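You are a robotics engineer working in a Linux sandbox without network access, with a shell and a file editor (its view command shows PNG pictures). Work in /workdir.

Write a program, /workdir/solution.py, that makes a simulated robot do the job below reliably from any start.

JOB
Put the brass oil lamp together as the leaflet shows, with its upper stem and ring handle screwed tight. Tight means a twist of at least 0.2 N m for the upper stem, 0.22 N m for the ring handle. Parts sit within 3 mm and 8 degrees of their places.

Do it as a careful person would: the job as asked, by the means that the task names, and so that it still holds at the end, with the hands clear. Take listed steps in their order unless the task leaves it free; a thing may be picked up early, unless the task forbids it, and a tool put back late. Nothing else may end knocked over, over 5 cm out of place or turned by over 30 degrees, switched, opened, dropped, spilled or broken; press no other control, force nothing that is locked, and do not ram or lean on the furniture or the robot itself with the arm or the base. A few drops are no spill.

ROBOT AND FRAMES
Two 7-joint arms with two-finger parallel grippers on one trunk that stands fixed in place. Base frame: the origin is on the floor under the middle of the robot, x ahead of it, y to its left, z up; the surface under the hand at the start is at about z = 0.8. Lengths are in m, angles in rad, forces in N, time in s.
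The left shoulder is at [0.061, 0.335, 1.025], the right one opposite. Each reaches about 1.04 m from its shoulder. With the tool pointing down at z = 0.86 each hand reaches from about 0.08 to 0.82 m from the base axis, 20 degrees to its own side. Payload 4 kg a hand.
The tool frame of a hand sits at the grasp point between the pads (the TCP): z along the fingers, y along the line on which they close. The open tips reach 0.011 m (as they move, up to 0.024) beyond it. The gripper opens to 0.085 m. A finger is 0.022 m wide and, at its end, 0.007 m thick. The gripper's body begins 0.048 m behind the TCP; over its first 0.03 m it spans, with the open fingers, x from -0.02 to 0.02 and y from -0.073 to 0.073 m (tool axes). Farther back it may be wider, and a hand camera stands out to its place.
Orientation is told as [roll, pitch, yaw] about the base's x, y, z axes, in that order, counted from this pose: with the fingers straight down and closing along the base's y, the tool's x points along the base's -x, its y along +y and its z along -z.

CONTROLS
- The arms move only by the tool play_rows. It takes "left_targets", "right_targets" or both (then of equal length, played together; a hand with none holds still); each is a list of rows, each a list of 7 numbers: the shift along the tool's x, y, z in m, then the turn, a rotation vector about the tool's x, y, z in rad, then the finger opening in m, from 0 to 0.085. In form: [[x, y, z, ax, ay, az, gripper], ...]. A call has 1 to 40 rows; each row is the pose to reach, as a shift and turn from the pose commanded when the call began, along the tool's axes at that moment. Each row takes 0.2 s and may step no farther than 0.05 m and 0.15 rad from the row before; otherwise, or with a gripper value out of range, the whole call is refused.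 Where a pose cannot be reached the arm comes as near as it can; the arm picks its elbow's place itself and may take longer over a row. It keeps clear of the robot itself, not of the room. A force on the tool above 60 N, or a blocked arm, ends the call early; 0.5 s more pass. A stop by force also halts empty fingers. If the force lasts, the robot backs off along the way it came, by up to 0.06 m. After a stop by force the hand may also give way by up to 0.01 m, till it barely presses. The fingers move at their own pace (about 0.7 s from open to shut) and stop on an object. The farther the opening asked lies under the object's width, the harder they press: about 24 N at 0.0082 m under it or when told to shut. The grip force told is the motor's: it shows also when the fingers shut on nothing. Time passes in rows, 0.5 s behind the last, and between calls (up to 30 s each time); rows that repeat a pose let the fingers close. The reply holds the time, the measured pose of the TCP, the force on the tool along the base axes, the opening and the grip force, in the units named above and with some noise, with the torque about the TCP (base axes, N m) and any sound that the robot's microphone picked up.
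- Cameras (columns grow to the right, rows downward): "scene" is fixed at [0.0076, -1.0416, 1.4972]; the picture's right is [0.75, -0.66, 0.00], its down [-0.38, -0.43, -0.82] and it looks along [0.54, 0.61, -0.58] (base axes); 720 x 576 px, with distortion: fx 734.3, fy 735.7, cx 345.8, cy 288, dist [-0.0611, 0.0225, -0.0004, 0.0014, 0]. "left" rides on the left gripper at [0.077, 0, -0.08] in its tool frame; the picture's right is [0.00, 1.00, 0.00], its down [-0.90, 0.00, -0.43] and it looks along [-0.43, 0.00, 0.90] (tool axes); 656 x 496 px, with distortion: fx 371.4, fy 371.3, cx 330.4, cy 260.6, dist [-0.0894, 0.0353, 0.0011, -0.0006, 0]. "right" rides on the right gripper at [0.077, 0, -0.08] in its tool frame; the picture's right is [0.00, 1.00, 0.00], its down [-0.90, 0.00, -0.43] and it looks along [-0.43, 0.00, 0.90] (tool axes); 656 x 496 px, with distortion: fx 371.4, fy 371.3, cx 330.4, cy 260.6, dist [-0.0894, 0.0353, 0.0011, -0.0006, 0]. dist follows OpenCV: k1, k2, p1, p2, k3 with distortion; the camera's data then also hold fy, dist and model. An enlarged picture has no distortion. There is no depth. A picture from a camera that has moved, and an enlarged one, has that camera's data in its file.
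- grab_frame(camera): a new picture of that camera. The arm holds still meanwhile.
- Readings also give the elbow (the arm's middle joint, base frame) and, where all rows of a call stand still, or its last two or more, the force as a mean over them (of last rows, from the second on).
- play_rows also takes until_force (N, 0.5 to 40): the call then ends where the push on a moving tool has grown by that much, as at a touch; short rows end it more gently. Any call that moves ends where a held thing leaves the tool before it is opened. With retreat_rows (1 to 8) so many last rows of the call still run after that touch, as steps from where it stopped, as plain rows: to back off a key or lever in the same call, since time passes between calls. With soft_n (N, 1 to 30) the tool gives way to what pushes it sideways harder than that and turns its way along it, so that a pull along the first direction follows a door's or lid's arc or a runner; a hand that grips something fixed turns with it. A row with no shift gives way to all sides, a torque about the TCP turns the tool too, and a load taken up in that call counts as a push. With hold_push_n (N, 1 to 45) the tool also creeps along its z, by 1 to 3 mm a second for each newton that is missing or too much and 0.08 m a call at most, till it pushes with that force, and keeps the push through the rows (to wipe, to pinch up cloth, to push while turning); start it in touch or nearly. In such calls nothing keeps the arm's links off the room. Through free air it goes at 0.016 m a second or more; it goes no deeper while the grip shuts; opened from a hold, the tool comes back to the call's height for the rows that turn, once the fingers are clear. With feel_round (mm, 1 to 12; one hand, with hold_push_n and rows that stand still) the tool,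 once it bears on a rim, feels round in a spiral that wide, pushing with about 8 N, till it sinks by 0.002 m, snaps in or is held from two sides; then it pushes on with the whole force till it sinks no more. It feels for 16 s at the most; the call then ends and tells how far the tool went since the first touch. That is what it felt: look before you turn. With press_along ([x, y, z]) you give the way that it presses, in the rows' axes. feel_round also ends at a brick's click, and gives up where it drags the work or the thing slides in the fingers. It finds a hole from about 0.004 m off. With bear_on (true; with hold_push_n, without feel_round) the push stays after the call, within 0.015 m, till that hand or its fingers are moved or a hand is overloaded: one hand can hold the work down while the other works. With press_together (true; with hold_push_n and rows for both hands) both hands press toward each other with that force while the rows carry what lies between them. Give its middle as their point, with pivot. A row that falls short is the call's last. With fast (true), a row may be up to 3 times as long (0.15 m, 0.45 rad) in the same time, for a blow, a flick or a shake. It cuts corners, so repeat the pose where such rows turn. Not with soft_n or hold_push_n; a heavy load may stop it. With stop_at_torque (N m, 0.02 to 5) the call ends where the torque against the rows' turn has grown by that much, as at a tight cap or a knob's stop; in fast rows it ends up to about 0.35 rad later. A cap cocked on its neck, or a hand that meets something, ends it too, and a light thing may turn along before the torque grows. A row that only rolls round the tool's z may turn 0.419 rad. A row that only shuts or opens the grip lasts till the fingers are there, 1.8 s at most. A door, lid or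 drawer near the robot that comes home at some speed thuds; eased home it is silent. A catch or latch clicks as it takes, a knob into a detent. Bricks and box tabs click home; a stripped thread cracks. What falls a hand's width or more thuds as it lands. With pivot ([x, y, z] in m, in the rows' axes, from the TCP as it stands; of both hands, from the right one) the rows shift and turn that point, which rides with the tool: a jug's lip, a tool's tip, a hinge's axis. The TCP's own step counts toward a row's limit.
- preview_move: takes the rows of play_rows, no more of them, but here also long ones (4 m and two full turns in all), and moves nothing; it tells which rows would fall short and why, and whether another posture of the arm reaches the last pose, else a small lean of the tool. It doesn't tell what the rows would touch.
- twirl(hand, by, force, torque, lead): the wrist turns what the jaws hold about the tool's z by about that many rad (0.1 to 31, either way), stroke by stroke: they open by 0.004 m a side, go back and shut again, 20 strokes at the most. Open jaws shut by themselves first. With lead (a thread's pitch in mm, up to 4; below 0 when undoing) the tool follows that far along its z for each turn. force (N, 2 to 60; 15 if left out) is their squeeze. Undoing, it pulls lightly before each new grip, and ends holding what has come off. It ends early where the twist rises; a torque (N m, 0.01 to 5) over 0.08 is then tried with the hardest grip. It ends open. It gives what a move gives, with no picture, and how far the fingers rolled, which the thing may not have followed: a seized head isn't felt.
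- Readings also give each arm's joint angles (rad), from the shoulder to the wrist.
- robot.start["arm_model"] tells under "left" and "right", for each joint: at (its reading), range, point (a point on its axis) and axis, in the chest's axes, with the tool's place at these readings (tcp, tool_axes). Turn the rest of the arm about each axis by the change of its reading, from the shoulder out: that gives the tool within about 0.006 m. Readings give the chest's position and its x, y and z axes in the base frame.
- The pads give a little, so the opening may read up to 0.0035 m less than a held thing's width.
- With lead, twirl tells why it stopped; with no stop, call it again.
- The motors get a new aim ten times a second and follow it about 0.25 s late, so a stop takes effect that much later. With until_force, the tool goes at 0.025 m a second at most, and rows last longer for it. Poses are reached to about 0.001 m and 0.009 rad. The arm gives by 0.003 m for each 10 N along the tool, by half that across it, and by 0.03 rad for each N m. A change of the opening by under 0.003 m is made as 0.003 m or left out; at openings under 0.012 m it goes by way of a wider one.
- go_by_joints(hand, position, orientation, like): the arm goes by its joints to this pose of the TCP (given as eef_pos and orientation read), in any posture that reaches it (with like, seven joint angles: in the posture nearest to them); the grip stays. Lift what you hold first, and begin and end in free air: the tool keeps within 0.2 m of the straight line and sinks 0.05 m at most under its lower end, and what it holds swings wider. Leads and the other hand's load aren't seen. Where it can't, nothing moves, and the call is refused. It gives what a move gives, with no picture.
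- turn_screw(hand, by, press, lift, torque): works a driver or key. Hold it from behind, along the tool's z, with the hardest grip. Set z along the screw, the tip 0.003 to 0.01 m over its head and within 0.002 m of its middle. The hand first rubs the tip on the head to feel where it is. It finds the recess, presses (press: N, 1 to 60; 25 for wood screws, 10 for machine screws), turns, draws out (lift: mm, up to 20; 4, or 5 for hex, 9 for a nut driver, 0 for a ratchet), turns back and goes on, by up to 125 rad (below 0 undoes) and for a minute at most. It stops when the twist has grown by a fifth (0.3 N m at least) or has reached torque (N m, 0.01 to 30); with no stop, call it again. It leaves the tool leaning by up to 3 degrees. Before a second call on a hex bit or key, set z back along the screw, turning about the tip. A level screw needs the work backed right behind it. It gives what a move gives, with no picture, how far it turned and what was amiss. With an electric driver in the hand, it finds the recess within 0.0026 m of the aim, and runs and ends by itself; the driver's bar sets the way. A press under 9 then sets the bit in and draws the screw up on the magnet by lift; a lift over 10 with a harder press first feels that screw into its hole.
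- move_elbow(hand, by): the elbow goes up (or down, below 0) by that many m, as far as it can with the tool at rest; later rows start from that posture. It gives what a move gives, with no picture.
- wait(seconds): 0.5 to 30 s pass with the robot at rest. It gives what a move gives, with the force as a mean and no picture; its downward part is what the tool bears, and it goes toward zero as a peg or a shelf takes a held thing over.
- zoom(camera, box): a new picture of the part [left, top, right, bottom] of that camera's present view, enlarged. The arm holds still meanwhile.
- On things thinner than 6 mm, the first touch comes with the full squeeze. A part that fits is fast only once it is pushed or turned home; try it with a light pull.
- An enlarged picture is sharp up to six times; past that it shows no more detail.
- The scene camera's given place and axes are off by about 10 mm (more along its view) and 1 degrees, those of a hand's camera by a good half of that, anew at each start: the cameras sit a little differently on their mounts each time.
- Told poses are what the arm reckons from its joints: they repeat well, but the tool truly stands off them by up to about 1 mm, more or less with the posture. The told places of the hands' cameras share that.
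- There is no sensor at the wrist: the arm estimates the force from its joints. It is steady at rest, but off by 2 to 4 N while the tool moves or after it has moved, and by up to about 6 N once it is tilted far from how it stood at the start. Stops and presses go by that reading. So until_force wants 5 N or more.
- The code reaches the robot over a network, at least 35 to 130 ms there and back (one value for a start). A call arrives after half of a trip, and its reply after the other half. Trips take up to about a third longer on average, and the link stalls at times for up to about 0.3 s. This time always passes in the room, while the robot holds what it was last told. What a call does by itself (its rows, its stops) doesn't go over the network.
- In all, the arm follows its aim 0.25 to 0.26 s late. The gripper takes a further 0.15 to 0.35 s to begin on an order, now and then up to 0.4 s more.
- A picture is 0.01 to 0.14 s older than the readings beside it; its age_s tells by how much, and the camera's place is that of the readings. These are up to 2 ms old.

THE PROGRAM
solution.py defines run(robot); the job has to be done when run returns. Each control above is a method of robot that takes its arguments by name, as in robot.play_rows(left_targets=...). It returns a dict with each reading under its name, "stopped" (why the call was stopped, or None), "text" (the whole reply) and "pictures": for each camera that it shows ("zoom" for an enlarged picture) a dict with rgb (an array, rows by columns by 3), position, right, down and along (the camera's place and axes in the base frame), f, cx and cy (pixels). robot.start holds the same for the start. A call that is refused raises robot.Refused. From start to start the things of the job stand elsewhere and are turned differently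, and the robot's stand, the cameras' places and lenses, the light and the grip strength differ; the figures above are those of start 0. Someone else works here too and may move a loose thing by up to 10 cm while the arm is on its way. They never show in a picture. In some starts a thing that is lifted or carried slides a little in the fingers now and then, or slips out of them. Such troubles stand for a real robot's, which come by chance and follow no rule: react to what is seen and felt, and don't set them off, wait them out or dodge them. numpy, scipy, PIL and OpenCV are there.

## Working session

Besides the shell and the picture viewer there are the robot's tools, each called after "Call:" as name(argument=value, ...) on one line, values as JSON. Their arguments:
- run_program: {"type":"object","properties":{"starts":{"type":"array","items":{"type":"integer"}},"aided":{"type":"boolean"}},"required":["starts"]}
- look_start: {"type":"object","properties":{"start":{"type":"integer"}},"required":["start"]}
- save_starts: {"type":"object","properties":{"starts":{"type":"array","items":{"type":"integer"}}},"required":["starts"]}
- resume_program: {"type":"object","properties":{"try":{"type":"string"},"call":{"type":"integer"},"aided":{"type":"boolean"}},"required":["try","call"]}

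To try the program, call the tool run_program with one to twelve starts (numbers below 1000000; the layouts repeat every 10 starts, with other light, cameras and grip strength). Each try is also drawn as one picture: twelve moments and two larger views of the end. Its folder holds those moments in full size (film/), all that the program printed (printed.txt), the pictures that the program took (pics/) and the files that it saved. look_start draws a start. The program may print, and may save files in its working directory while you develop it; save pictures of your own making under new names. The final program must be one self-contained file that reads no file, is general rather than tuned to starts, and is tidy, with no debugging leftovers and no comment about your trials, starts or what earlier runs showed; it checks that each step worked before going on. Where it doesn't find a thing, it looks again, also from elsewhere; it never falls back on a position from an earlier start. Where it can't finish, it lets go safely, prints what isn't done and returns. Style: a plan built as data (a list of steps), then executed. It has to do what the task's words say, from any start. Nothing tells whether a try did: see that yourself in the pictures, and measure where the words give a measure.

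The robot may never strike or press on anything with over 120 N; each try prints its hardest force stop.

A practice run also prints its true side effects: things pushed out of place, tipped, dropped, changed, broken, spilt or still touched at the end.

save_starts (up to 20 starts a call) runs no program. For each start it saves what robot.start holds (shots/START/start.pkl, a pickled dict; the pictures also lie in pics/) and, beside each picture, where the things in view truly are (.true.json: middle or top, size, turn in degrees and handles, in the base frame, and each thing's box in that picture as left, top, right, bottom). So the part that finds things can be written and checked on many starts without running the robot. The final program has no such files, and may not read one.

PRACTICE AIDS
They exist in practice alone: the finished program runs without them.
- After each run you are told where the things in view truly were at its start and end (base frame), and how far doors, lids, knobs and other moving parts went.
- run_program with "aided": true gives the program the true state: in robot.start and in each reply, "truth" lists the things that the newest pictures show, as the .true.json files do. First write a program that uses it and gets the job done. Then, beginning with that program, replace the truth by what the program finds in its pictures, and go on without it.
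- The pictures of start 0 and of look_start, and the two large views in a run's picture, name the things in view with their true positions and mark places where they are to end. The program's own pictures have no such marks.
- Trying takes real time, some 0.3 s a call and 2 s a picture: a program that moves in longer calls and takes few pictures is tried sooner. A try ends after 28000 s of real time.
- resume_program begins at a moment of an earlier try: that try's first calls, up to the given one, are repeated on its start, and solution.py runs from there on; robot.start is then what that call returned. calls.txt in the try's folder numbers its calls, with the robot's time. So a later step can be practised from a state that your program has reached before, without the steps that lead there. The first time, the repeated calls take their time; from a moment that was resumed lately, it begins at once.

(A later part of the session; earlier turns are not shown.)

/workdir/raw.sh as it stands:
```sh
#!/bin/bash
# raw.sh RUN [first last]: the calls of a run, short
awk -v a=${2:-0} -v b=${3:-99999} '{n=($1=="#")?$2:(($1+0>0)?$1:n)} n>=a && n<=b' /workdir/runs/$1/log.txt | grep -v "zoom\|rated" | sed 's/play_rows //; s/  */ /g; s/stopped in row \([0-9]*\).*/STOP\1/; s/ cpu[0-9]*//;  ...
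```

```bash
cd /workdir && W=170 ./lg.sh 071_start109 | awk '$2>=640 && $2<=850' | cut -c1-170 | grep -v "slid\|CHECKPOINT\|over" | head -40; W=210 ./raw.sh 071_start109 650 665 | grep -v "^# "; cat src/m_look.py
```

```text
# 652 plan fluted collar 8 1 right 1.42 w29 | tilt 35 az -102 camz 0.57 open 47 c 0.41 | tilt 65 az 105 camz 0.91 open 47 c 0.55
# 657 pick fluted collar right [0.77] [179.] [-0.27 0.07 0.01] 0.59
# 660 gripped 28.10 29.00 35.8
# 662 SETBACK mount the fluted collar the fluted collar slipped out of the fingers
# 704 sites 2 (fluted collar)
# 715 sites 2 (fluted collar)
# 738 sites 2 (fluted collar)
# 758 sites 2 (fluted collar)
# 776 SETBACK mount the fluted collar the fluted collar is not to be seen
# 815 sites 2 (fluted collar)
# 830 sites 2 (fluted collar)
# 839 sites 2 (fluted collar)
# 840 sites 2 (fluted collar)
# 843 SETBACK mount the fluted collar the fluted collar is not to be seen
651 t1126 go_by_joints r {'position': [0.589, -0.25, 0.97]} -> [ 588.6 -249.7 970.5] F [ 1.5 0. -0.5] M [-0.04 0.24 -0.27] gap 85.2/0 
653 t1129 r n1 [g47.] -> [ 588.5 -249.6 970.6] F [ 1.4 0.1 -0.3] M [-0.06 0.2 -0.27] gap 47.3/0 
654 t1138 go_by_joints r {'position': [0.596, -0.292, 0.907]} -> [ 596. -291.2 907.7] F [-2. -0.5 -0.3] M [ 0.17 -0.14 -0.02] gap 47.3/0 
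655 t1139 r n2 [-22.25 -4.42 33.2 -0.03 -0.11 0.23 47. ] -> [ 596. -292. 867.] F [ 0. 0.7 -0.6] M [ 0.01 0.13 -0.18] gap 47.3/0 
656 t1140 r n1 [ 0.06 -0.02 -0.18 0.06 -0.05 -0.24 47. ] -> [ 595.8 -291.7 867.3] F [-0.3 0.6 -0.7] M [ 0. 0.07 -0.15] gap 47.3/0 
658 t1142 r n1 [ 0.01 0.31 0.19 0.45 0.12 -0.71 47. ] -> [ 596.4 -292.8 866.5] F [-1.4 0. -1.2] M [-0.08 0.03 -0.12] gap 47.3/0 
659 t1144 r n9 [-0.44 1.03 43.98 0.02 0.02 0.09 47. ] {'until_force': 12} -> [ 590.4 -318. 830.4] F [-0.3 1.3 0.4] M [-0.04 0.03 -0.14] gap 47.3/0 
660 t1146 r n1 [g0.] -> [ 590.1 -317.5 830.5] F [-0.2 1.2 0. ] M [-0.06 0.07 -0.16] gap 28.1/36 
661 t1148 r n5 [ 19.85 3.62 -28.54 0. 0. 0. 0. ] -> [ 590.2 -317.3 866. ] F [-1.7 -1. -1.4] M [ 0.04 -0.02 0.03] gap 28.1/36 
662 t1150 r n5 [ 76.04 13.86 -109.32 0.02 0.04 0.01 0. ] -> [ 593.8 -317.4 960.7] F [-1.1 0.9 0. ] M [-0.06 0.04 -0.08] gap 0.0/29 STOP4
663 t1151 r n1 [g85.] -> [ 594. -317.4 960.9] F [-0.8 0.6 -0.3] M [-0.06 0.07 -0.1 ] gap 84.8/0 
664 t1152 r n2 [ 22.72 4.11 -32.66 0.04 -0.01 0.09 85. ] -> [ 593.9 -317.2 1001.1] F [ 0. 1.3 -0.5] M [-0.21 0.11 -0.31] gap 84.8/0 
665 t1156 go_by_joints r {'position': [0.558, -0.367, 1.045]} -> [ 558.6 -366.8 1045.4] F [-0.5 0.2 -1.5] M [ 0.04 -0.05 -0.12] gap 84.8/0 


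# ---------------------------------------------------------------- the survey, and close looks at single parts

SURVEY = ((0.52, 0.42, 0, 35), (0.69, 0.40, -25, 30), (0.70, 0.22, 0, 30), (0.61, 0.03, -25, 27),
          (0.50, 0.02, 45, 35), (0.55, 0.20, 80, 15), (0.45, 0.20, 0, 55), (0.56, 0.30, -70, 20))
SURVEY_HEIGHT, PARKED = 0.33, (0.40, 0.45, 0.36)


def survey_poses(bench, arm):
    side = SIDE[arm.hand]
    return [tool_pose((x, y * side, bench.table + SURVEY_HEIGHT), yaw * side * DEG, tilt * DEG) for x, y, yaw, tilt in SURVEY]


def survey(bench, arms):
    """Pictures the table in pairs from many sides, sets the cameras by that and maps what stands there."""
    for arm in arms.values():
        parked = tool_pose(np.multiply(PARKED, (1, SIDE[arm.hand], 1)) + bench.table * UP, 0, 25 * DEG)
        arm.line(shifted(arm.T, (parked - arm.T)[:3, 3] * (0, 0, 1)), 0.04)
        arm.rest = posture_for(arm, parked)
    firsts, seconds = [], []
    for arm in arms.values():
        make_way(bench, arm.other)
        for tool in survey_poses(bench, arm):
            q = posture_for(arm, tool)
            if q is not None:
                go_evenly(arm, q)
                firsts.append(arm.frame())
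                arm.line(arm.T @ pose(p=0.04 * SIDE[arm.hand] * EY), 0.04)
                seconds.append(arm.frame())
                keep(firsts[-1], "survey"), keep(seconds[-1], "survey")  # dev
    bench.table = calibrate(arms, firsts, bench.table)
    for arm in arms.values():
        balance(arm, firsts, bench.table)
    clouds = [stereo_points(a, arms[b.hand].correct(b)) for a, b in zip(firsts, seconds)]
    bench.mats, bench.edge = find_mats(firsts, bench.table), find_edge(clouds, bench.table)
    relief = find_relief(firsts, clouds, bench.table)
    bench.clutter = clutter_points(bench, relief)
    take_stock(bench, arms, firsts, 4)
    bench.clutter = clutter_points(bench, relief)


def search(bench, arms):
    """Pictures the table anew, strikes off what no longer lies where it did, and looks for all that is missing."""
    wide = []
    for arm in sorted(arms.values(), key=lambda arm: -effort(arm.q, arm.rest)):
        get_ready(bench, arm)
        for tool in survey_poses(bench, arm):
            postures = (posture_for(arm, shifted(tool, rise * UP)) for rise in (0.0, 0.05))
            if look_from(bench, arm, (q for q in postures if q is not None and Space(bench, arm).room(q[None])[0] > Space.MARGIN)):
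                wide.append(arm.frame())
                keep(wide[-1], "wide")  # dev
    for thing in bench.loose:
        thing.lost = thing not in [arm.load for arm in arms.values()] and brassiness(thing, wide) < 0.45
        note("brassiness", thing.kind.name, brassiness(thing, wide))  # dev
    bench.drop_lost()
    take_stock(bench, arms, wide, 4, [site_of(thing) for thing in bench.unseated])


def site_of(thing):
    return Site(thing.middle, max(0.05, thing.kind.shape.radius + 0.012), [thing.kind])


def find_again(bench, arms, thing):
    """Looks afresh at a thing that may have rolled or toppled."""
    bench.things.remove(thing)
    take_stock(bench, arms, [], 2, [site_of(thing)])


def brassiness(thing, views):
    """How much like brass these views show the place of a thing."""
    points = apply(thing.T, thing.kind.shape.cloud(3 * MM))
    samples = [view.brass[tuple(uv[view.inside(uv)].astype(int).T[::-1])] for view in views for uv in [view.project(points)[0]]]
    brass, shown = np.concatenate(samples).sum(0) + 255.0
    return brass / shown


def get_ready(bench, arm):
    """Clears the way and the sight for an arm that is to look about."""
    make_way(bench, arm.other)
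    if not arm.load:
        arm.fingers(WIDE_OPEN)


def take_stock(bench, arms, wide, rounds, hints=()):
    """Has close looks where wide pictures hint at missing parts, and notes those that are there."""
    seen = []
    for _ in range(rounds):
        sites = [next((old for old in seen if np.linalg.norm(old.centre - site.centre) < 8 * MM and site.kinds[0] in old.kinds), site)
                 for site in find_sites(bench, wide, bench.missing)]
        sites = [site for site in (*hints, *sites) if site not in seen or (site.verdict[2] > 0.3 and len(site.views) < 6)]
        sites = sites[:len(bench.missing) + 1]
        note("sites", len(sites), [k.name for k in bench.missing])  # dev
        examine(bench, arms, sites)
        seen = accept(bench, sites + [site for site in seen if site not in sites])
        if not bench.missing or not sites:
            break


def shows(bench, arm, point, radius):
    """Whether a hand's camera has the ball about a point in its picture, clear of the fingers and of tall things."""
    camera = arm.T @ CAMERA
    x = apply(inv(camera), point)
    fingers = apply(inv(CAMERA), finger_shape(round(arm.gap / MM)).cloud(4 * MM))
    tall = bench.clutter[np.linalg.norm(bench.clutter - point, axis=1) > 2 * radius + 0.03]
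    in_the_way = cKDTree(np.linspace(point, camera[:3, 3], 40)).query(tall, distance_upper_bound=0.02)[0] < 0.6 * radius
    return ((np.abs(x[:2]) + radius < x[2] * np.array([0.85, 0.62])).all() and in_the_way.sum() < 6
            and angle_between(fingers, x).min() * x[2] > radius)


def examine(bench, arms, sites):
    """Takes close pictures of each site from sides that are new to it."""
    def novelty(site, towards):
        return np.min([angle_between(towards, view.eye - site.centre) for view in site.views] + [towards[..., 0] + 9], 0)

    middle = np.mean([T[1, 3] for _, T in bench.mats] or [0.0])
    wanted = {site: max(3, len(site.views) + 2) for site in sites}
    for arm in sorted(arms.values(), key=lambda arm: -effort(arm.q, arm.rest)):
        own = [site for site in sites if (site.centre[1] > middle) == (arm.hand == "left")]
        while own := [site for site in own if len(site.views) < wanted[site]]:
            seed = min(own, key=lambda site: (len(site.views), np.linalg.norm(site.centre - np.mean([s.centre for s in own], 0))))
            had = len(seed.views)
            get_ready(bench, arm)
            look_from(bench, arm, vantages(
                bench, arm, seed.centre, 0.04, (0.33, 0.38, 0.28) if len(own) > 2 else (0.26, 0.32, 0.38),
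                lambda towards: 2 * np.abs(towards[:, 2] - 0.72) + 4 * ramp(novelty(seed, towards), 65 * DEG, 15 * DEG)))
            for site in own:
                towards = unit((arm.T @ CAMERA)[:3, 3] - site.centre)
                if shows(bench, arm, site.centre, min(0.5 * site.radius, 0.04)) and novelty(site, towards) > 22 * DEG:
                    site.views.append(arm.zoom(site.centre, site.radius))
                    keep(site.views[-1], "site", centre=site.centre, radius=site.radius, kinds=[k.name for k in site.kinds])  # dev
            own = [site for site in own if site is not seed or len(site.views) > had]


def zoom_on(arm, points, border=8 * MM):
    """An enlarged picture that holds these points."""
    centre = (points.min(0) + points.max(0)) / 2
    return arm.zoom(centre, 1.1 * np.linalg.norm(points - centre, axis=1).max() + border)


def grounded(bench, kind, R, middle):
    """The pose in which a part so turned rests on the table or mat with its middle over a point."""
    T = pose(R, middle - R @ kind.shape.middle)
    low = apply(T, kind.shape.vertices)
    return shifted(T, UP * (bench.ground(low, 0.0) - low[:, 2]).max())
```

```bash
cd /workdir && W=230 ./raw.sh 071_start107 893 914 | grep -v "^# .* check"; ls runs/071_start107/film runs/071_start107/pics | head -30; cat tmp/v.py
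```

```text
# 893 slid [0. 0.51 0. ]
# 893 skew 1.13
# 893 CHECKPOINT s15
# 893 plan lamp shade 2 1 right 0.55 w2 | tilt 35 az 90 camz 0.57 open 20 c 0.35 | tilt 35 az 76 camz 0.57 open 20 c 0.16
894 t1612 l n3 [ 0.06 0.09 -60. 0.09 -0.05 -0.03 31.6 ] -> [ 571.7 106.6 1040.2] F [-2.2 -3.4 0. ] M [ 0.08 -0.26 0.13] gap 31.6/0 
895 t1614 l n8 [-96.62 -81.85 -74.01 -33.04 24.52 -17.08 31.6 ] -> [ 504.1 173. 1152.2] F [ 0.5 -1. -0.3] M [-0.06 -0.02 -0.14] gap 31.6/0 
896 t1616 r n1 [g20.] -> [ 558.9 -11.8 1076.5] F [ 2.1 -1. -0.9] M [ 0.14 0.36 -0.02] gap 20.0/0 
897 t1618 r n7 [-107.22 118.32 -123.21 -0.02 0.03 0.12 20. ] -> [ 423.7 -98.3 1199.7] F [ 2.7 -0.2 0.6] M [0.03 0.46 0.05] gap 20.0/0 
898 t1622 go_by_joints r {'position': [0.603, -0.11, 1.082]} -> [ 602.8 -109.8 1081.8] F [ 0.6 -2.3 -0.3] M [ 0.24 0.07 -0.03] gap 20.0/0 
899 t1627 go_by_joints r {'position': [0.756, -0.2, 0.917]} -> [ 756.4 -199.5 917.8] F [1.6 0.6 2. ] M [-0.23 0.22 0.12] gap 20.0/0 
900 t1628 r n1 [-0.1 -0.4 0.43 -0.03 -0.13 -0.09 20. ] -> [ 755.4 -199.2 916.5] F [ 2. -0.3 1.4] M [-0.06 0.3 0.17] gap 20.0/0 
# 901 pick lamp shade right [0.63] [147.] [ 0.32 -0.77 0. ] -0.08
902 t1629 r n1 [-0.24 0.87 -1.26 -0.07 -0.13 -0.03 20. ] -> [ 756.4 -199.8 918. ] F [ 2.2 -0.5 2.3] M [-0.03 0.26 0.19] gap 20.0/0 
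903 t1632 r n10 [-0.48 -0.35 45.32 0.28 0.15 0.21 20. ] {'until_force': 12} -> [ 756.1 -174.9 880.5] F [ 2.5 -0.5 0.8] M [0.05 0.29 0.19] gap 20.0/0 
904 t1633 r n1 [g0.] -> [ 756.1 -175.1 880.6] F [ 2.7 -0.3 0.4] M [0.06 0.28 0.19] gap 2.0/19 
# 904 gripped 2.00 2.00 18.6
905 t1634 r n5 [ 19.99 0.09 -28.67 0. 0. 0. 0. ] -> [ 756.2 -175. 915.1] F [2.8 0.8 0.8] M [-0.12 0.35 0.09] gap 2.0/19 
906 t1637 r n10 [ 225.37 -102.76 -113.08 -7.87 0.19 11.61 0. ] -> [ 652.3 -56.3 1135.9] F [2.4 0.3 1.1] M [-0.15 0.37 0.13] gap 2.0/19 
907 t1638 r n2 [-21.86 -0.32 32.62 -0.29 0.1 0. 0. ] -> [ 651.8 -55. 1097.4] F [ 1.6 -1.2 2.5] M [-0.05 0.18 0.18] gap 2.0/19 
908 t1639 r n1 [-0.47 0.36 0.82 0.02 -0.41 -0.19 0. ] -> [ 652.2 -55. 1097.5] F [ 2.7 -0.9 2.1] M [0.02 0.3 0.23] gap 2.0/19 
909 t1640 r n3 [-22.41 -29.14 -15.77 0. 0. 0. 0. ] -> [ 622.1 -76.6 1103.5] F [11.2 -0.1 8.4] M [0.24 0.32 0.15] gap 2.7/19 
# 911 line up [-0.62 -0.95 0. ] [0.59 0.2 0.42] (0.10 0.39 0.28 0.17 0.15 0.21)
# 911 poor sight [0.45 0.21] [0.18 0.2 ]
# 911 sight lamp shade [0.45 0.19] [ 0.47 -0.05 -1.7 ] [ 0.03 -5.14 0.69] lamp [0.19 0.18] [399. 245.] [-0.91 -0.86 -0.12] 0.12
# 913 slid [ 0.04 -0.09 0. ]
914 t1650 r n8 [-181.91 12.52 -107.14 10.72 19.73 -9.22 0. ] -> [ 580.6 -282.2 1082.3] F [1.4 0.4 2.6] M [-0.39 0.13 0.07] gap 2.0/19 
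 TEXT heard: thud, thud
runs/071_start107/film:
00_0s.png
01_73s.png
02_233s.png
03_458s.png
04_801s.png
05_1228s.png
06_1686s.png
07_2558s.png
08_2990s.png
09_3496s.png
10_4298s.png
11_4922s.png

runs/071_start107/pics:
000_left.json
000_left.png
000_right.json
000_right.png
000_scene.json
000_scene.png
009_left.json
009_left.png
012_left.json
012_left.png
014_left.json
014_left.png
016_left.json
016_left.png
019_left.json
"""montage of kept views: run tag(s) first_call last_call [cols] [scale]; O=1 overlays expected, O=2 fitted"""
from dev import *
run,tags,a,b=sys.argv[1:5];cols=int(sys.argv[5]) if sys.argv[5:] else 4;sc=float(sys.argv[6]) if sys.argv[6:] else .55
ims=[];O=os.environ.get('O')
for v in views(run):
    if v.tag in tags.split(',') and int(a)<=v.more['call']<=int(b):
        m=v.more;bodies=[(KIND[m['kind']].shape,m['T'])] if 'kind' in m and O else []
        if 'host' in m and bodies: bodies.append((KIND[m['host']].shape,m['H']))
        others=[(KIND[n].shape,T) for n,T in m.get('others',[])]
        if 'fitted' in m and O: bodies,others=[(KIND[n].shape,T) for n,T in m['fitted']],[]
        im=overlay(v,bodies,others,flip=v.T[2,1]>0)
        cv2.putText(im,'%d %s %s'%(m['call'],v.tag,v.hand[0]),(5,30),0,1,(255,0,0),2);ims.append(im)
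mont(ims,'tmp/o.png',cols,sc)
```

View /workdir/runs/071_start109/film.png

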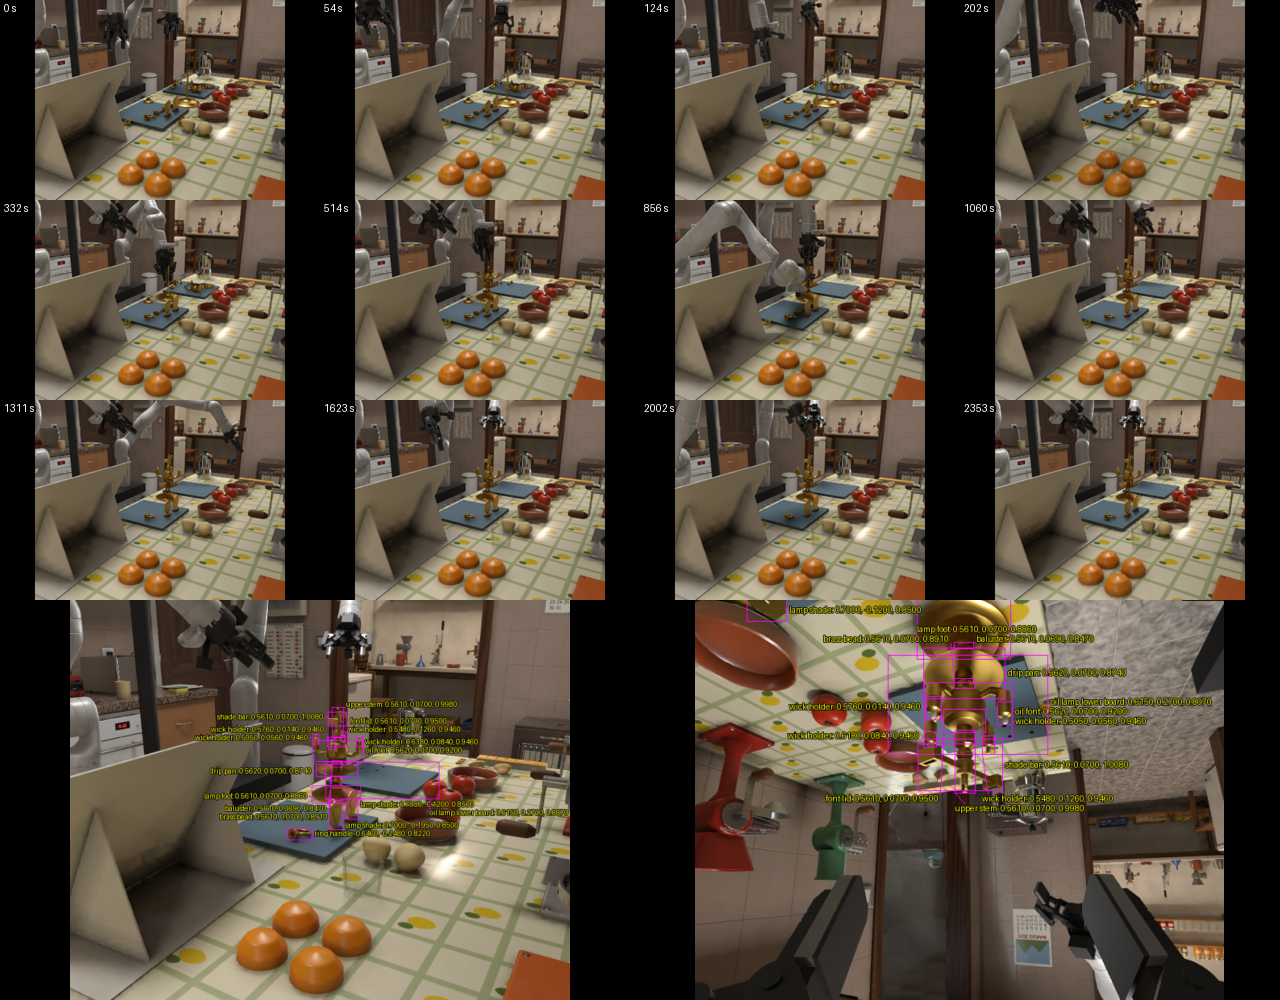

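```bash
cd /workdir && O=1 python3 -m tmp.v 071_start107 sight,check,close 893 913 3 0.6; cat src/h_bench.py | sed -n 95,233p
```

```text
    """The free space round one arm, as the bench stands now."""
    MARGIN = 22 * MM

    def __init__(self, bench, arm):
        self.bench, self.arm = bench, arm
        unseated = [apply(thing.T, thing.kind.shape.cloud(6 * MM)) for thing in bench.unseated if thing.kind in bench.missing]
        self.points = np.concatenate([bench.cloud([arm.load], 6 * MM), self.of_arm(arm.other, arm.other.q), *unseated])
        self.tree = cKDTree(self.points)
        self.load = apply(arm.hold, arm.load.kind.shape.cloud(8 * MM)) if arm.load else np.empty((0, 3))
        self.gap = max(arm.gap, arm.grip)
        self.headroom = max((kind.height for kind in bench.missing), default=0.0)

    @staticmethod
    def of_arm(arm, q, spare=0.0):
        """Points round an arm and its hand, with room to spare."""
        shell = unit([d for d in itertools.product((-1, 0, 1), repeat=3) if any(d)])
        links = arm.chain.spine(q[None])[0][:, None] + (0.075 + spare) * shell
        hand = apply(arm.chain.forward(q[None])[0][0], hand_corners(WIDE_OPEN))[::3, None] + (0.035 + spare) * shell[::2]
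        return thin_out(np.concatenate([links.reshape(-1, 3), hand.reshape(-1, 3)]), 0.015)

    def distance(self, points, most):
        return np.minimum(self.tree.query(points, distance_upper_bound=most)[0], most).min(-1, initial=most)

    def rooms(self, q):
        """How far hand, load and arm stay from the things and from the ground, in rows with a column for each posture."""
        tools, spine = self.arm.chain.forward(q)[0], self.arm.chain.spine(q)
        load = self.load @ np.swapaxes(tools[:, :3, :3], 1, 2) + tools[:, None, :3, 3]
        return np.array([hand_room(tools, self.gap, self.points), self.distance(load, 0.03),
                         self.bench.above_ground(tools, np.r_[hand_corners(self.gap), self.load]) - self.headroom,
                         self.distance(spine, 0.1) - 0.06, (spine[..., 2] - self.bench.ground(spine)).min(1) - 0.06])

    def room(self, q):
        return self.rooms(q).min(0)

    def raised(self, q):
        """Postures with the tool drawn back or lifted from where it is at q, and drawn in as far as the reach asks."""
        chain = self.arm.chain
        T = chain.forward(q[None])[0][0]
        inward = unit((apply(chain.chest, chain.shoulder) - T[:3, 3]) * (1, 1, 0))
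        rises = self.bench.table + np.array([0.12, 0.2, 0.3, 0.4]) - T[2, 3]
        for shift in [-0.06 * T[:3, 2], 0.04 * UP, *np.outer(rises[rises > 0.05], UP)]:
            for back in (0.0, 0.04, 0.09, 0.16):
                path = chain.follow(q, between(T, shifted(T, shift + back * inward), 0.06))
                if path is not None and np.isfinite(chain.strain(path[-1])):
                    yield path[-1]
                    break

    def scattered(self, start, goal, count=6000):
        """Postures strewn ever wider round the straight way from start to goal, clear of the trunk and over the table."""
        chain, chance = self.arm.chain, np.random.default_rng(len(self.arm.trail))
        q = start + (goal - start) * chance.random((count, 1)) + chance.normal(0, np.linspace(0.3, 0.8, count)[:, None], (count, 7))
        tools, _, joints = chain.forward(q)
        within = (np.abs(tools[:, :3, 3] - (0.6, 0.25 * chain.side, self.bench.table + 0.35)) < (0.28, 0.35, 0.25)).all(1)
        return q[np.isfinite(chain.strain(q)) & within & (joints[:, 5, 0] > 0.25) & (joints[:, 3, 1] * chain.side > 0.2)][:400]

    def route(self, start, goal):
        """Postures from start to goal between which the joints may go evenly, or None."""
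        chain = self.arm.chain
        ends = chain.forward(np.array([start, goal]))[0][:, :3, 3]
        rooms = self.rooms(np.array([start, goal]))[:, None]
        at_ends = np.minimum(rooms, np.maximum(rooms.min(0), 8 * MM)) - 3 * MM
        widening = 0.1 + 0.3 * ramp(at_ends, 0, -20 * MM)

        def advance(a, b):
            """The last posture with room round it on the way from a to b; near the ends less room will do."""
            q = np.linspace(a, b, 3 + int(np.abs(b - a) @ (30, 30, 25, 25, 14, 14, 5)))
            away = np.linalg.norm(chain.forward(q)[0][:, None, :3, 3] - ends, axis=-1)
            needed = np.minimum((at_ends + widening * away).min(2), self.MARGIN)
            for first in range(1, len(q), 12):
                tight = (self.rooms(q[first:first + 12]) < needed[:, first:first + 12]).any(0)
                if tight.any():
                    return q[max(first + tight.argmax() - 2, 0)]
            return b

        def grow(tree, target):
            way = min(tree, key=lambda way: effort(way[-1], target))
            tree.append([*way, advance(way[-1], target)])
            return tree[-1]

        def shortened(way):
            far = next(k for k in range(len(way) - 1, 0, -1) if k == 1 or advance(way[0], way[k]) is way[k])
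            return [way[0], *(shortened(way[far:]) if far < len(way) - 1 else way[-1:])]

        if advance(start, goal) is goal:
            return [start, goal]
        trees = [[[end]] + [[end, q] for q in self.raised(end) if advance(end, q) is q] for end in (start, goal)]
        for out, home in sorted(itertools.product(*trees), key=lambda pair: way_length(pair[0] + pair[1][::-1]))[1:]:
            if advance(out[-1], home[-1]) is home[-1]:
                return out + home[::-1]
        for target in (*self.raised((start + goal) / 2), *self.arm.trail[:-7:-1], *self.scattered(start, goal)):
            for side in (0, 1):
                grown = grow(trees[side], target)
                met = grow(trees[1 - side], grown[-1])
                if met[-1] is grown[-1]:
                    return shortened((grown + met[-2::-1])[::1 - 2 * side])
        return None


def way_length(postures):
    return sum(effort(a, b) + 0.3 for a, b in zip(postures, postures[1:]))


def effort(a, b):
    """A measure of the way between postures."""
    return np.linalg.norm((b - a) * (1, 1, 1, 1, 0.7, 0.7, 0.5), axis=-1)


def go_evenly(arm, goal):
    """Takes the arm towards a posture with all joints moving evenly; tells whether it has kept to that way."""
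    start = arm.q
    arm.trail.append(start)
    pieces = int(np.ceil(np.abs(goal - start) @ (1, 1, 1, 1, 0.6, 0.6, 0.2) / 2.5))
    for q in np.linspace(start, goal, pieces + 1)[1:]:
        hop(arm, q)
        if effort(arm.q, q) > 0.4:
            note("strayed", arm.q - q)  # dev
            return False
    return True


def hop(arm, q):
    """Goes to a posture by rows if they lead there as well, else by the joints."""
    tools = arm.chain.forward(np.linspace(arm.q, q, 3 + int(10 * np.abs(q - arm.q).sum())))[0]
    tools = shifted(tools, arm.T[:3, 3] - tools[0, :3, 3])
    by_rows = arm.chain.follow(arm.q, tools[1::3]) if np.abs(q - arm.q).max() < 0.9 else None
    if by_rows is None or np.abs(by_rows[-1] - q).max() > 0.2:
        with contextlib.suppress(Refusal):
            return arm.swing_to(q)
    arm.rows(spaced(tools))


def spaced(tools, step=0.03, turn=0.11):
    """Poses along a path, as far apart as a row may go."""
    D = inv(tools[:-1]) @ tools[1:]
    length = np.maximum(np.linalg.norm(D[:, :3, 3], axis=1) / step, np.linalg.norm(rotvec(D[:, :3, :3]), axis=1) / turn)
    total = np.r_[0, np.cumsum(length + 1e-6)]
    at = np.linspace(0, total[-1], int(total[-1]) + 2)[1:]
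    return pose(Slerp(total, Rotation.from_matrix(tools[:, :3, :3]))(at).as_matrix(),
                np.stack([np.interp(at, total, tools[:, k, 3]) for k in range(3)], 1))
```

View /workdir/tmp/o.png

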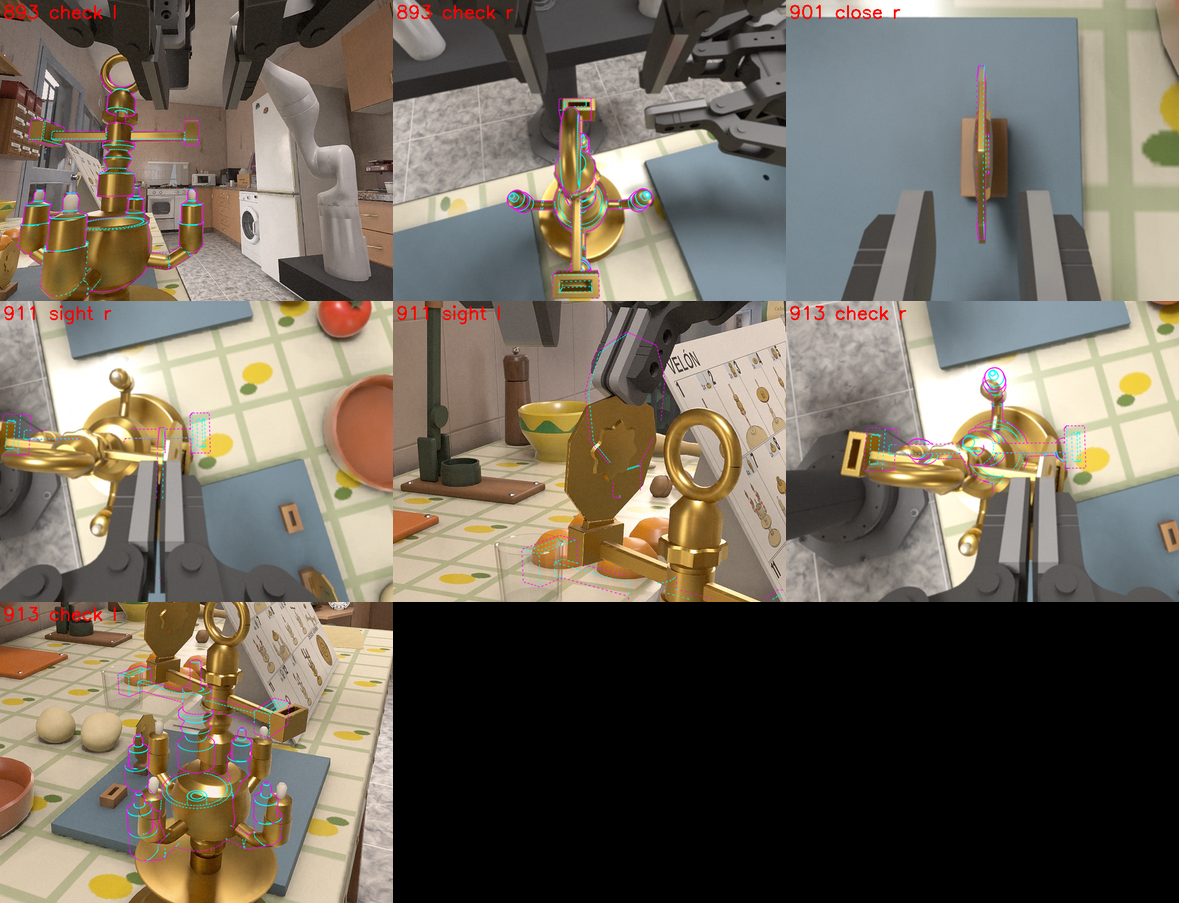

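```bash
cd /workdir && O=1 python3 -m tmp.v 071_start103 sight,check,close,watch 1002 1158 3 0.6; grep -n "RING" -B1 -A12 src/c_parts.py | sed -n 1,80p; sed -n 1,135p src/k_grasp.py
```

```text
85-    lathe([(4.4, 1), (5.4, 0), (8.9, 0), (8.9, 1.6), (4.4, 1.6)])), [(27, 22.5, 5.5, 11.5), (29, 0, 5.5, 11.5)], turns=8)
86:RING = Kind("ring handle", Shape(*ring_lofts()), [(22, 90, 3, 11), (22, 0, 2, 10), (6.4, 90, 46, 53)], turns=2,
87-            rough_grips=((38.5, 0, 34, 36),))
88-SHADE = Kind("lamp shade", Shape(*shade_lofts()), [(2, 0, 50, 62)], turns=2, count=2, brass=(13, 74))
89:KINDS = (FOOT, FONT, PAN, BAR, SHADE, LID, STEM, RING, BALUSTER, BEAD, COLLAR, WICK)
90-
91-
92-@dataclass(eq=False)
93-class Thing:
94-    """One part: its pose, the part that bears it once mounted, whether it has gone astray, and the turns that it was screwed."""
95-    kind: Kind
96-    T: np.ndarray
97-    host: "Thing" = None
98-    lost: bool = False
99-    wound: float = 0.0
100-
101-    @property


# ---------------------------------------------------------------- ways to hold a part

PAD_HALF, PAD_LENGTH, PAD_CORNER = 10.8 * MM, 37 * MM, 5.25 * MM
# Grips on a shade that has fallen flat: width and height in mm, turn of the closing line from across it in degrees, cost.
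SHADE_EDGES = ((15, 3.5, 0, 0.0), (53.4, 49.5, 0, 0.8), (72.5, 36.25, 90, 1.0), (72.5, 36.25, -90, 1.0))


def on_pad(x, z):
    """How far inside the pad's outline a place lies, with z counted from the fingertip."""
    side, end = np.abs(x) - PAD_HALF + PAD_CORNER, z + PAD_CORNER
    out = np.hypot(np.maximum(side, 0), np.maximum(end, 0)) + np.minimum(np.maximum(side, end), 0)
    return np.minimum(PAD_CORNER - out, PAD_LENGTH + z)


@dataclass
class Holds:
    """Tool poses in a part's frame with the widths held and how poor each is; any of turns may be applied to them."""
    poses: np.ndarray
    widths: np.ndarray
    costs: np.ndarray
    turns: np.ndarray

    def __getitem__(self, some):
        return Holds(self.poses[some], self.widths[some], self.costs[some], self.turns)

    def fitting(self, kind):
        """Those with which nothing but the pads comes near the part, the best first."""
        fits, openings = np.zeros(len(self.poses), bool), np.ceil(self.widths / MM) * MM + 3 * MM
        for opening in np.unique(openings):
            fits[openings == opening] = hand_room(self.poses[openings == opening], opening, kind.shape.cloud(2.5 * MM), 2 * MM) > 1 * MM
        return self[fits][np.argsort(self.costs[fits])]


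def look_alikes(kind, steps=24):
    """The turns of a sort of part that make no difference to a grip."""
    count = kind.turns or steps
    turns = spin(np.arange(count) * 2 * np.pi / count)
    return np.r_[turns, turns @ pose(np.diag([1.0, -1.0, -1.0]), UP * kind.height)] if kind.flips else turns


def as_resting(thing):
    """The look-alike of a thing's pose that comes nearest to one of its sort's resting rotations."""
    poses = thing.T @ look_alikes(thing.kind, 360)
    return poses[(poses[:, 2, :3] @ np.array(resting(thing.kind))[:, 2].T).max(1).argmax()]


@functools.cache
def grasps(kind, rough=False):
    """The holds by a sort of part's listed grips, from all sides."""
    rows, offsets = [], MM * np.array(list(itertools.product((-8, -5, -2.5, 0, 2.5, 5, 8), (2, 3.5, 5.5, 8, 13))))
    for (width, closing, low, high), pitch in itertools.product([*kind.grips, *kind.rough_grips * rough], range(-120, 181, 5)):
        tip, spots = fingertip(width * MM), np.outer(np.linspace(low, high, 5) * MM, UP)
        middle = pose(rot(UP * (closing - 90) * DEG) @ TOOL_DOWN @ rot(pitch * DEG * EY), spots[2])
        for across, depth in offsets[pitch % 2::2]:
            G = middle @ pose(p=(across, 0, depth - tip))
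            x, _, z = apply(inv(G), spots).T
            margins = on_pad(x, z - tip)
            touch = ramp(margins, 0, 4.5 * MM).mean()
            if touch > 0.35 and (rough or margins.max() > 3 * MM):
                cost = 2.5 * (1 - touch) + 10 * abs(across) + 0.25 * min(abs(pitch - 44) * DEG, 1.5)
                rows.append((G, width * MM, cost))
    return Holds(*map(np.array, zip(*rows)), look_alikes(kind)).fitting(kind)


@functools.cache
def edge_grasps():
    """The holds by a shade's edges with which the pads reach just past its faces."""
    rows = []
    for (width, height, turn, cost), pitch, depth in itertools.product(SHADE_EDGES, range(-160, 161, 5), (2.4, 3.2, 4.2, 6)):
        R = rot(turn * DEG * EX) @ TOOL_DOWN @ rot(pitch * DEG * EY)
        down = R[0] * np.sign(R[0, 2])
        lowest = (np.clip(4 * down[0], -1, 1) * (PAD_HALF - PAD_CORNER), 0, fingertip(width * MM) - PAD_CORNER) + PAD_CORNER * down
        rows.append((pose(R, height * MM * UP) @ pose(p=depth * MM * down - lowest), width * MM, cost + 8 / depth + 0.3 * abs(down[0])))
    return Holds(*map(np.array, zip(*rows)), look_alikes(SHADE)).fitting(SHADE)


def pinches(thing, batches, count=1000):
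    """Holds from above for a thing as it lies, wherever the two pads meet it squarely; good enough to shift it."""
    chance, T, shape = np.random.default_rng(0), as_resting(thing), thing.kind.shape
    points, found = shape.cloud(max(1.5 * MM, shape.radius / 20)).astype(np.float32), []
    for _ in range(batches):
        yaw, tilt, across, depth = chance.uniform((0, -50 * DEG, -9 * MM, 2 * MM), (2 * np.pi, 70 * DEG, 9 * MM, 12 * MM), (count, 4)).T
        lean = rot(np.outer(chance.normal(0, 7 * DEG, count), EX))
        tips = inv(T) @ tool_pose(apply(T, chance.choice(points, count)), yaw, tilt) @ pose(lean, np.c_[across, 0 * yaw, depth])
        x, y, z = np.moveaxis((points - tips[:, None, :3, 3].astype(np.float32)) @ tips[:, :3, :3].astype(np.float32), 2, 0)
        margin = on_pad(x, z)
        ends, margins, centres = [], [], []
        for side in (y, -y):
            ends.append(np.where(margin > 0, side, -1).max(1))
            touched = (margin > 0) & (side > ends[-1][:, None] - 0.3 * MM)
            margins.append(np.where(touched, margin, 0).max(1))
            centres.append(np.c_[(x * touched).sum(1), (z * touched).sum(1)] / np.maximum(touched.sum(1), 1)[:, None])
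        widths, margins = sum(ends), np.minimum(*margins)
        skew = np.linalg.norm(centres[0] - centres[1], axis=1) / np.maximum(widths, 5 * MM)
        good = (margins > 2 * MM) & (skew < 0.25) & (widths > 3.5 * MM) & (widths < WIDE_OPEN - 6 * MM)
        shift = np.c_[0 * yaw, (ends[0] - ends[1]) / 2, -fingertip(np.clip(widths, 0, WIDE_OPEN))]
        found.append([part[good] for part in (tips @ pose(p=shift), widths, 1.5 + 4 * skew + 2 * ramp(margins, 6 * MM, 2 * MM))])
    return Holds(*map(np.concatenate, zip(*found)), np.eye(4)[None]).fitting(thing.kind)


# ---------------------------------------------------------------- choosing how to take a part and put it down

BACK_OFF = np.array([8, 18, 30, 45]) * MM
OVER_GROUND, BESIDE_THINGS = 0.8 * MM, 1.5 * MM
ON_GROUND = -2.2 * MM  # a flat thing is only caught with the fingertips resting on the table


@dataclass
class Goal:
    """Poses at which a part is held, how far it goes straight up from them, and a cost for the tool's poses there."""
    poses: np.ndarray
    rise: float
    cost: callable = lambda tools: 0.0


@dataclass
class Stance:
    """How the hand stands at a part: it comes or goes open by way of back, and laden by way of above."""
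    cost: float
    tool: np.ndarray
    part: np.ndarray
    opening: float
    back: np.ndarray
    above: np.ndarray
    q_back: np.ndarray
    q_above: np.ndarray


class Stances:
    """All the ways in which one arm can hold a part at a goal."""

    def __init__(self, bench, arm, thing, goal, holds, widths):
        self.bench, self.arm, self.kind, poses = bench, arm, thing.kind, goal.poses
```

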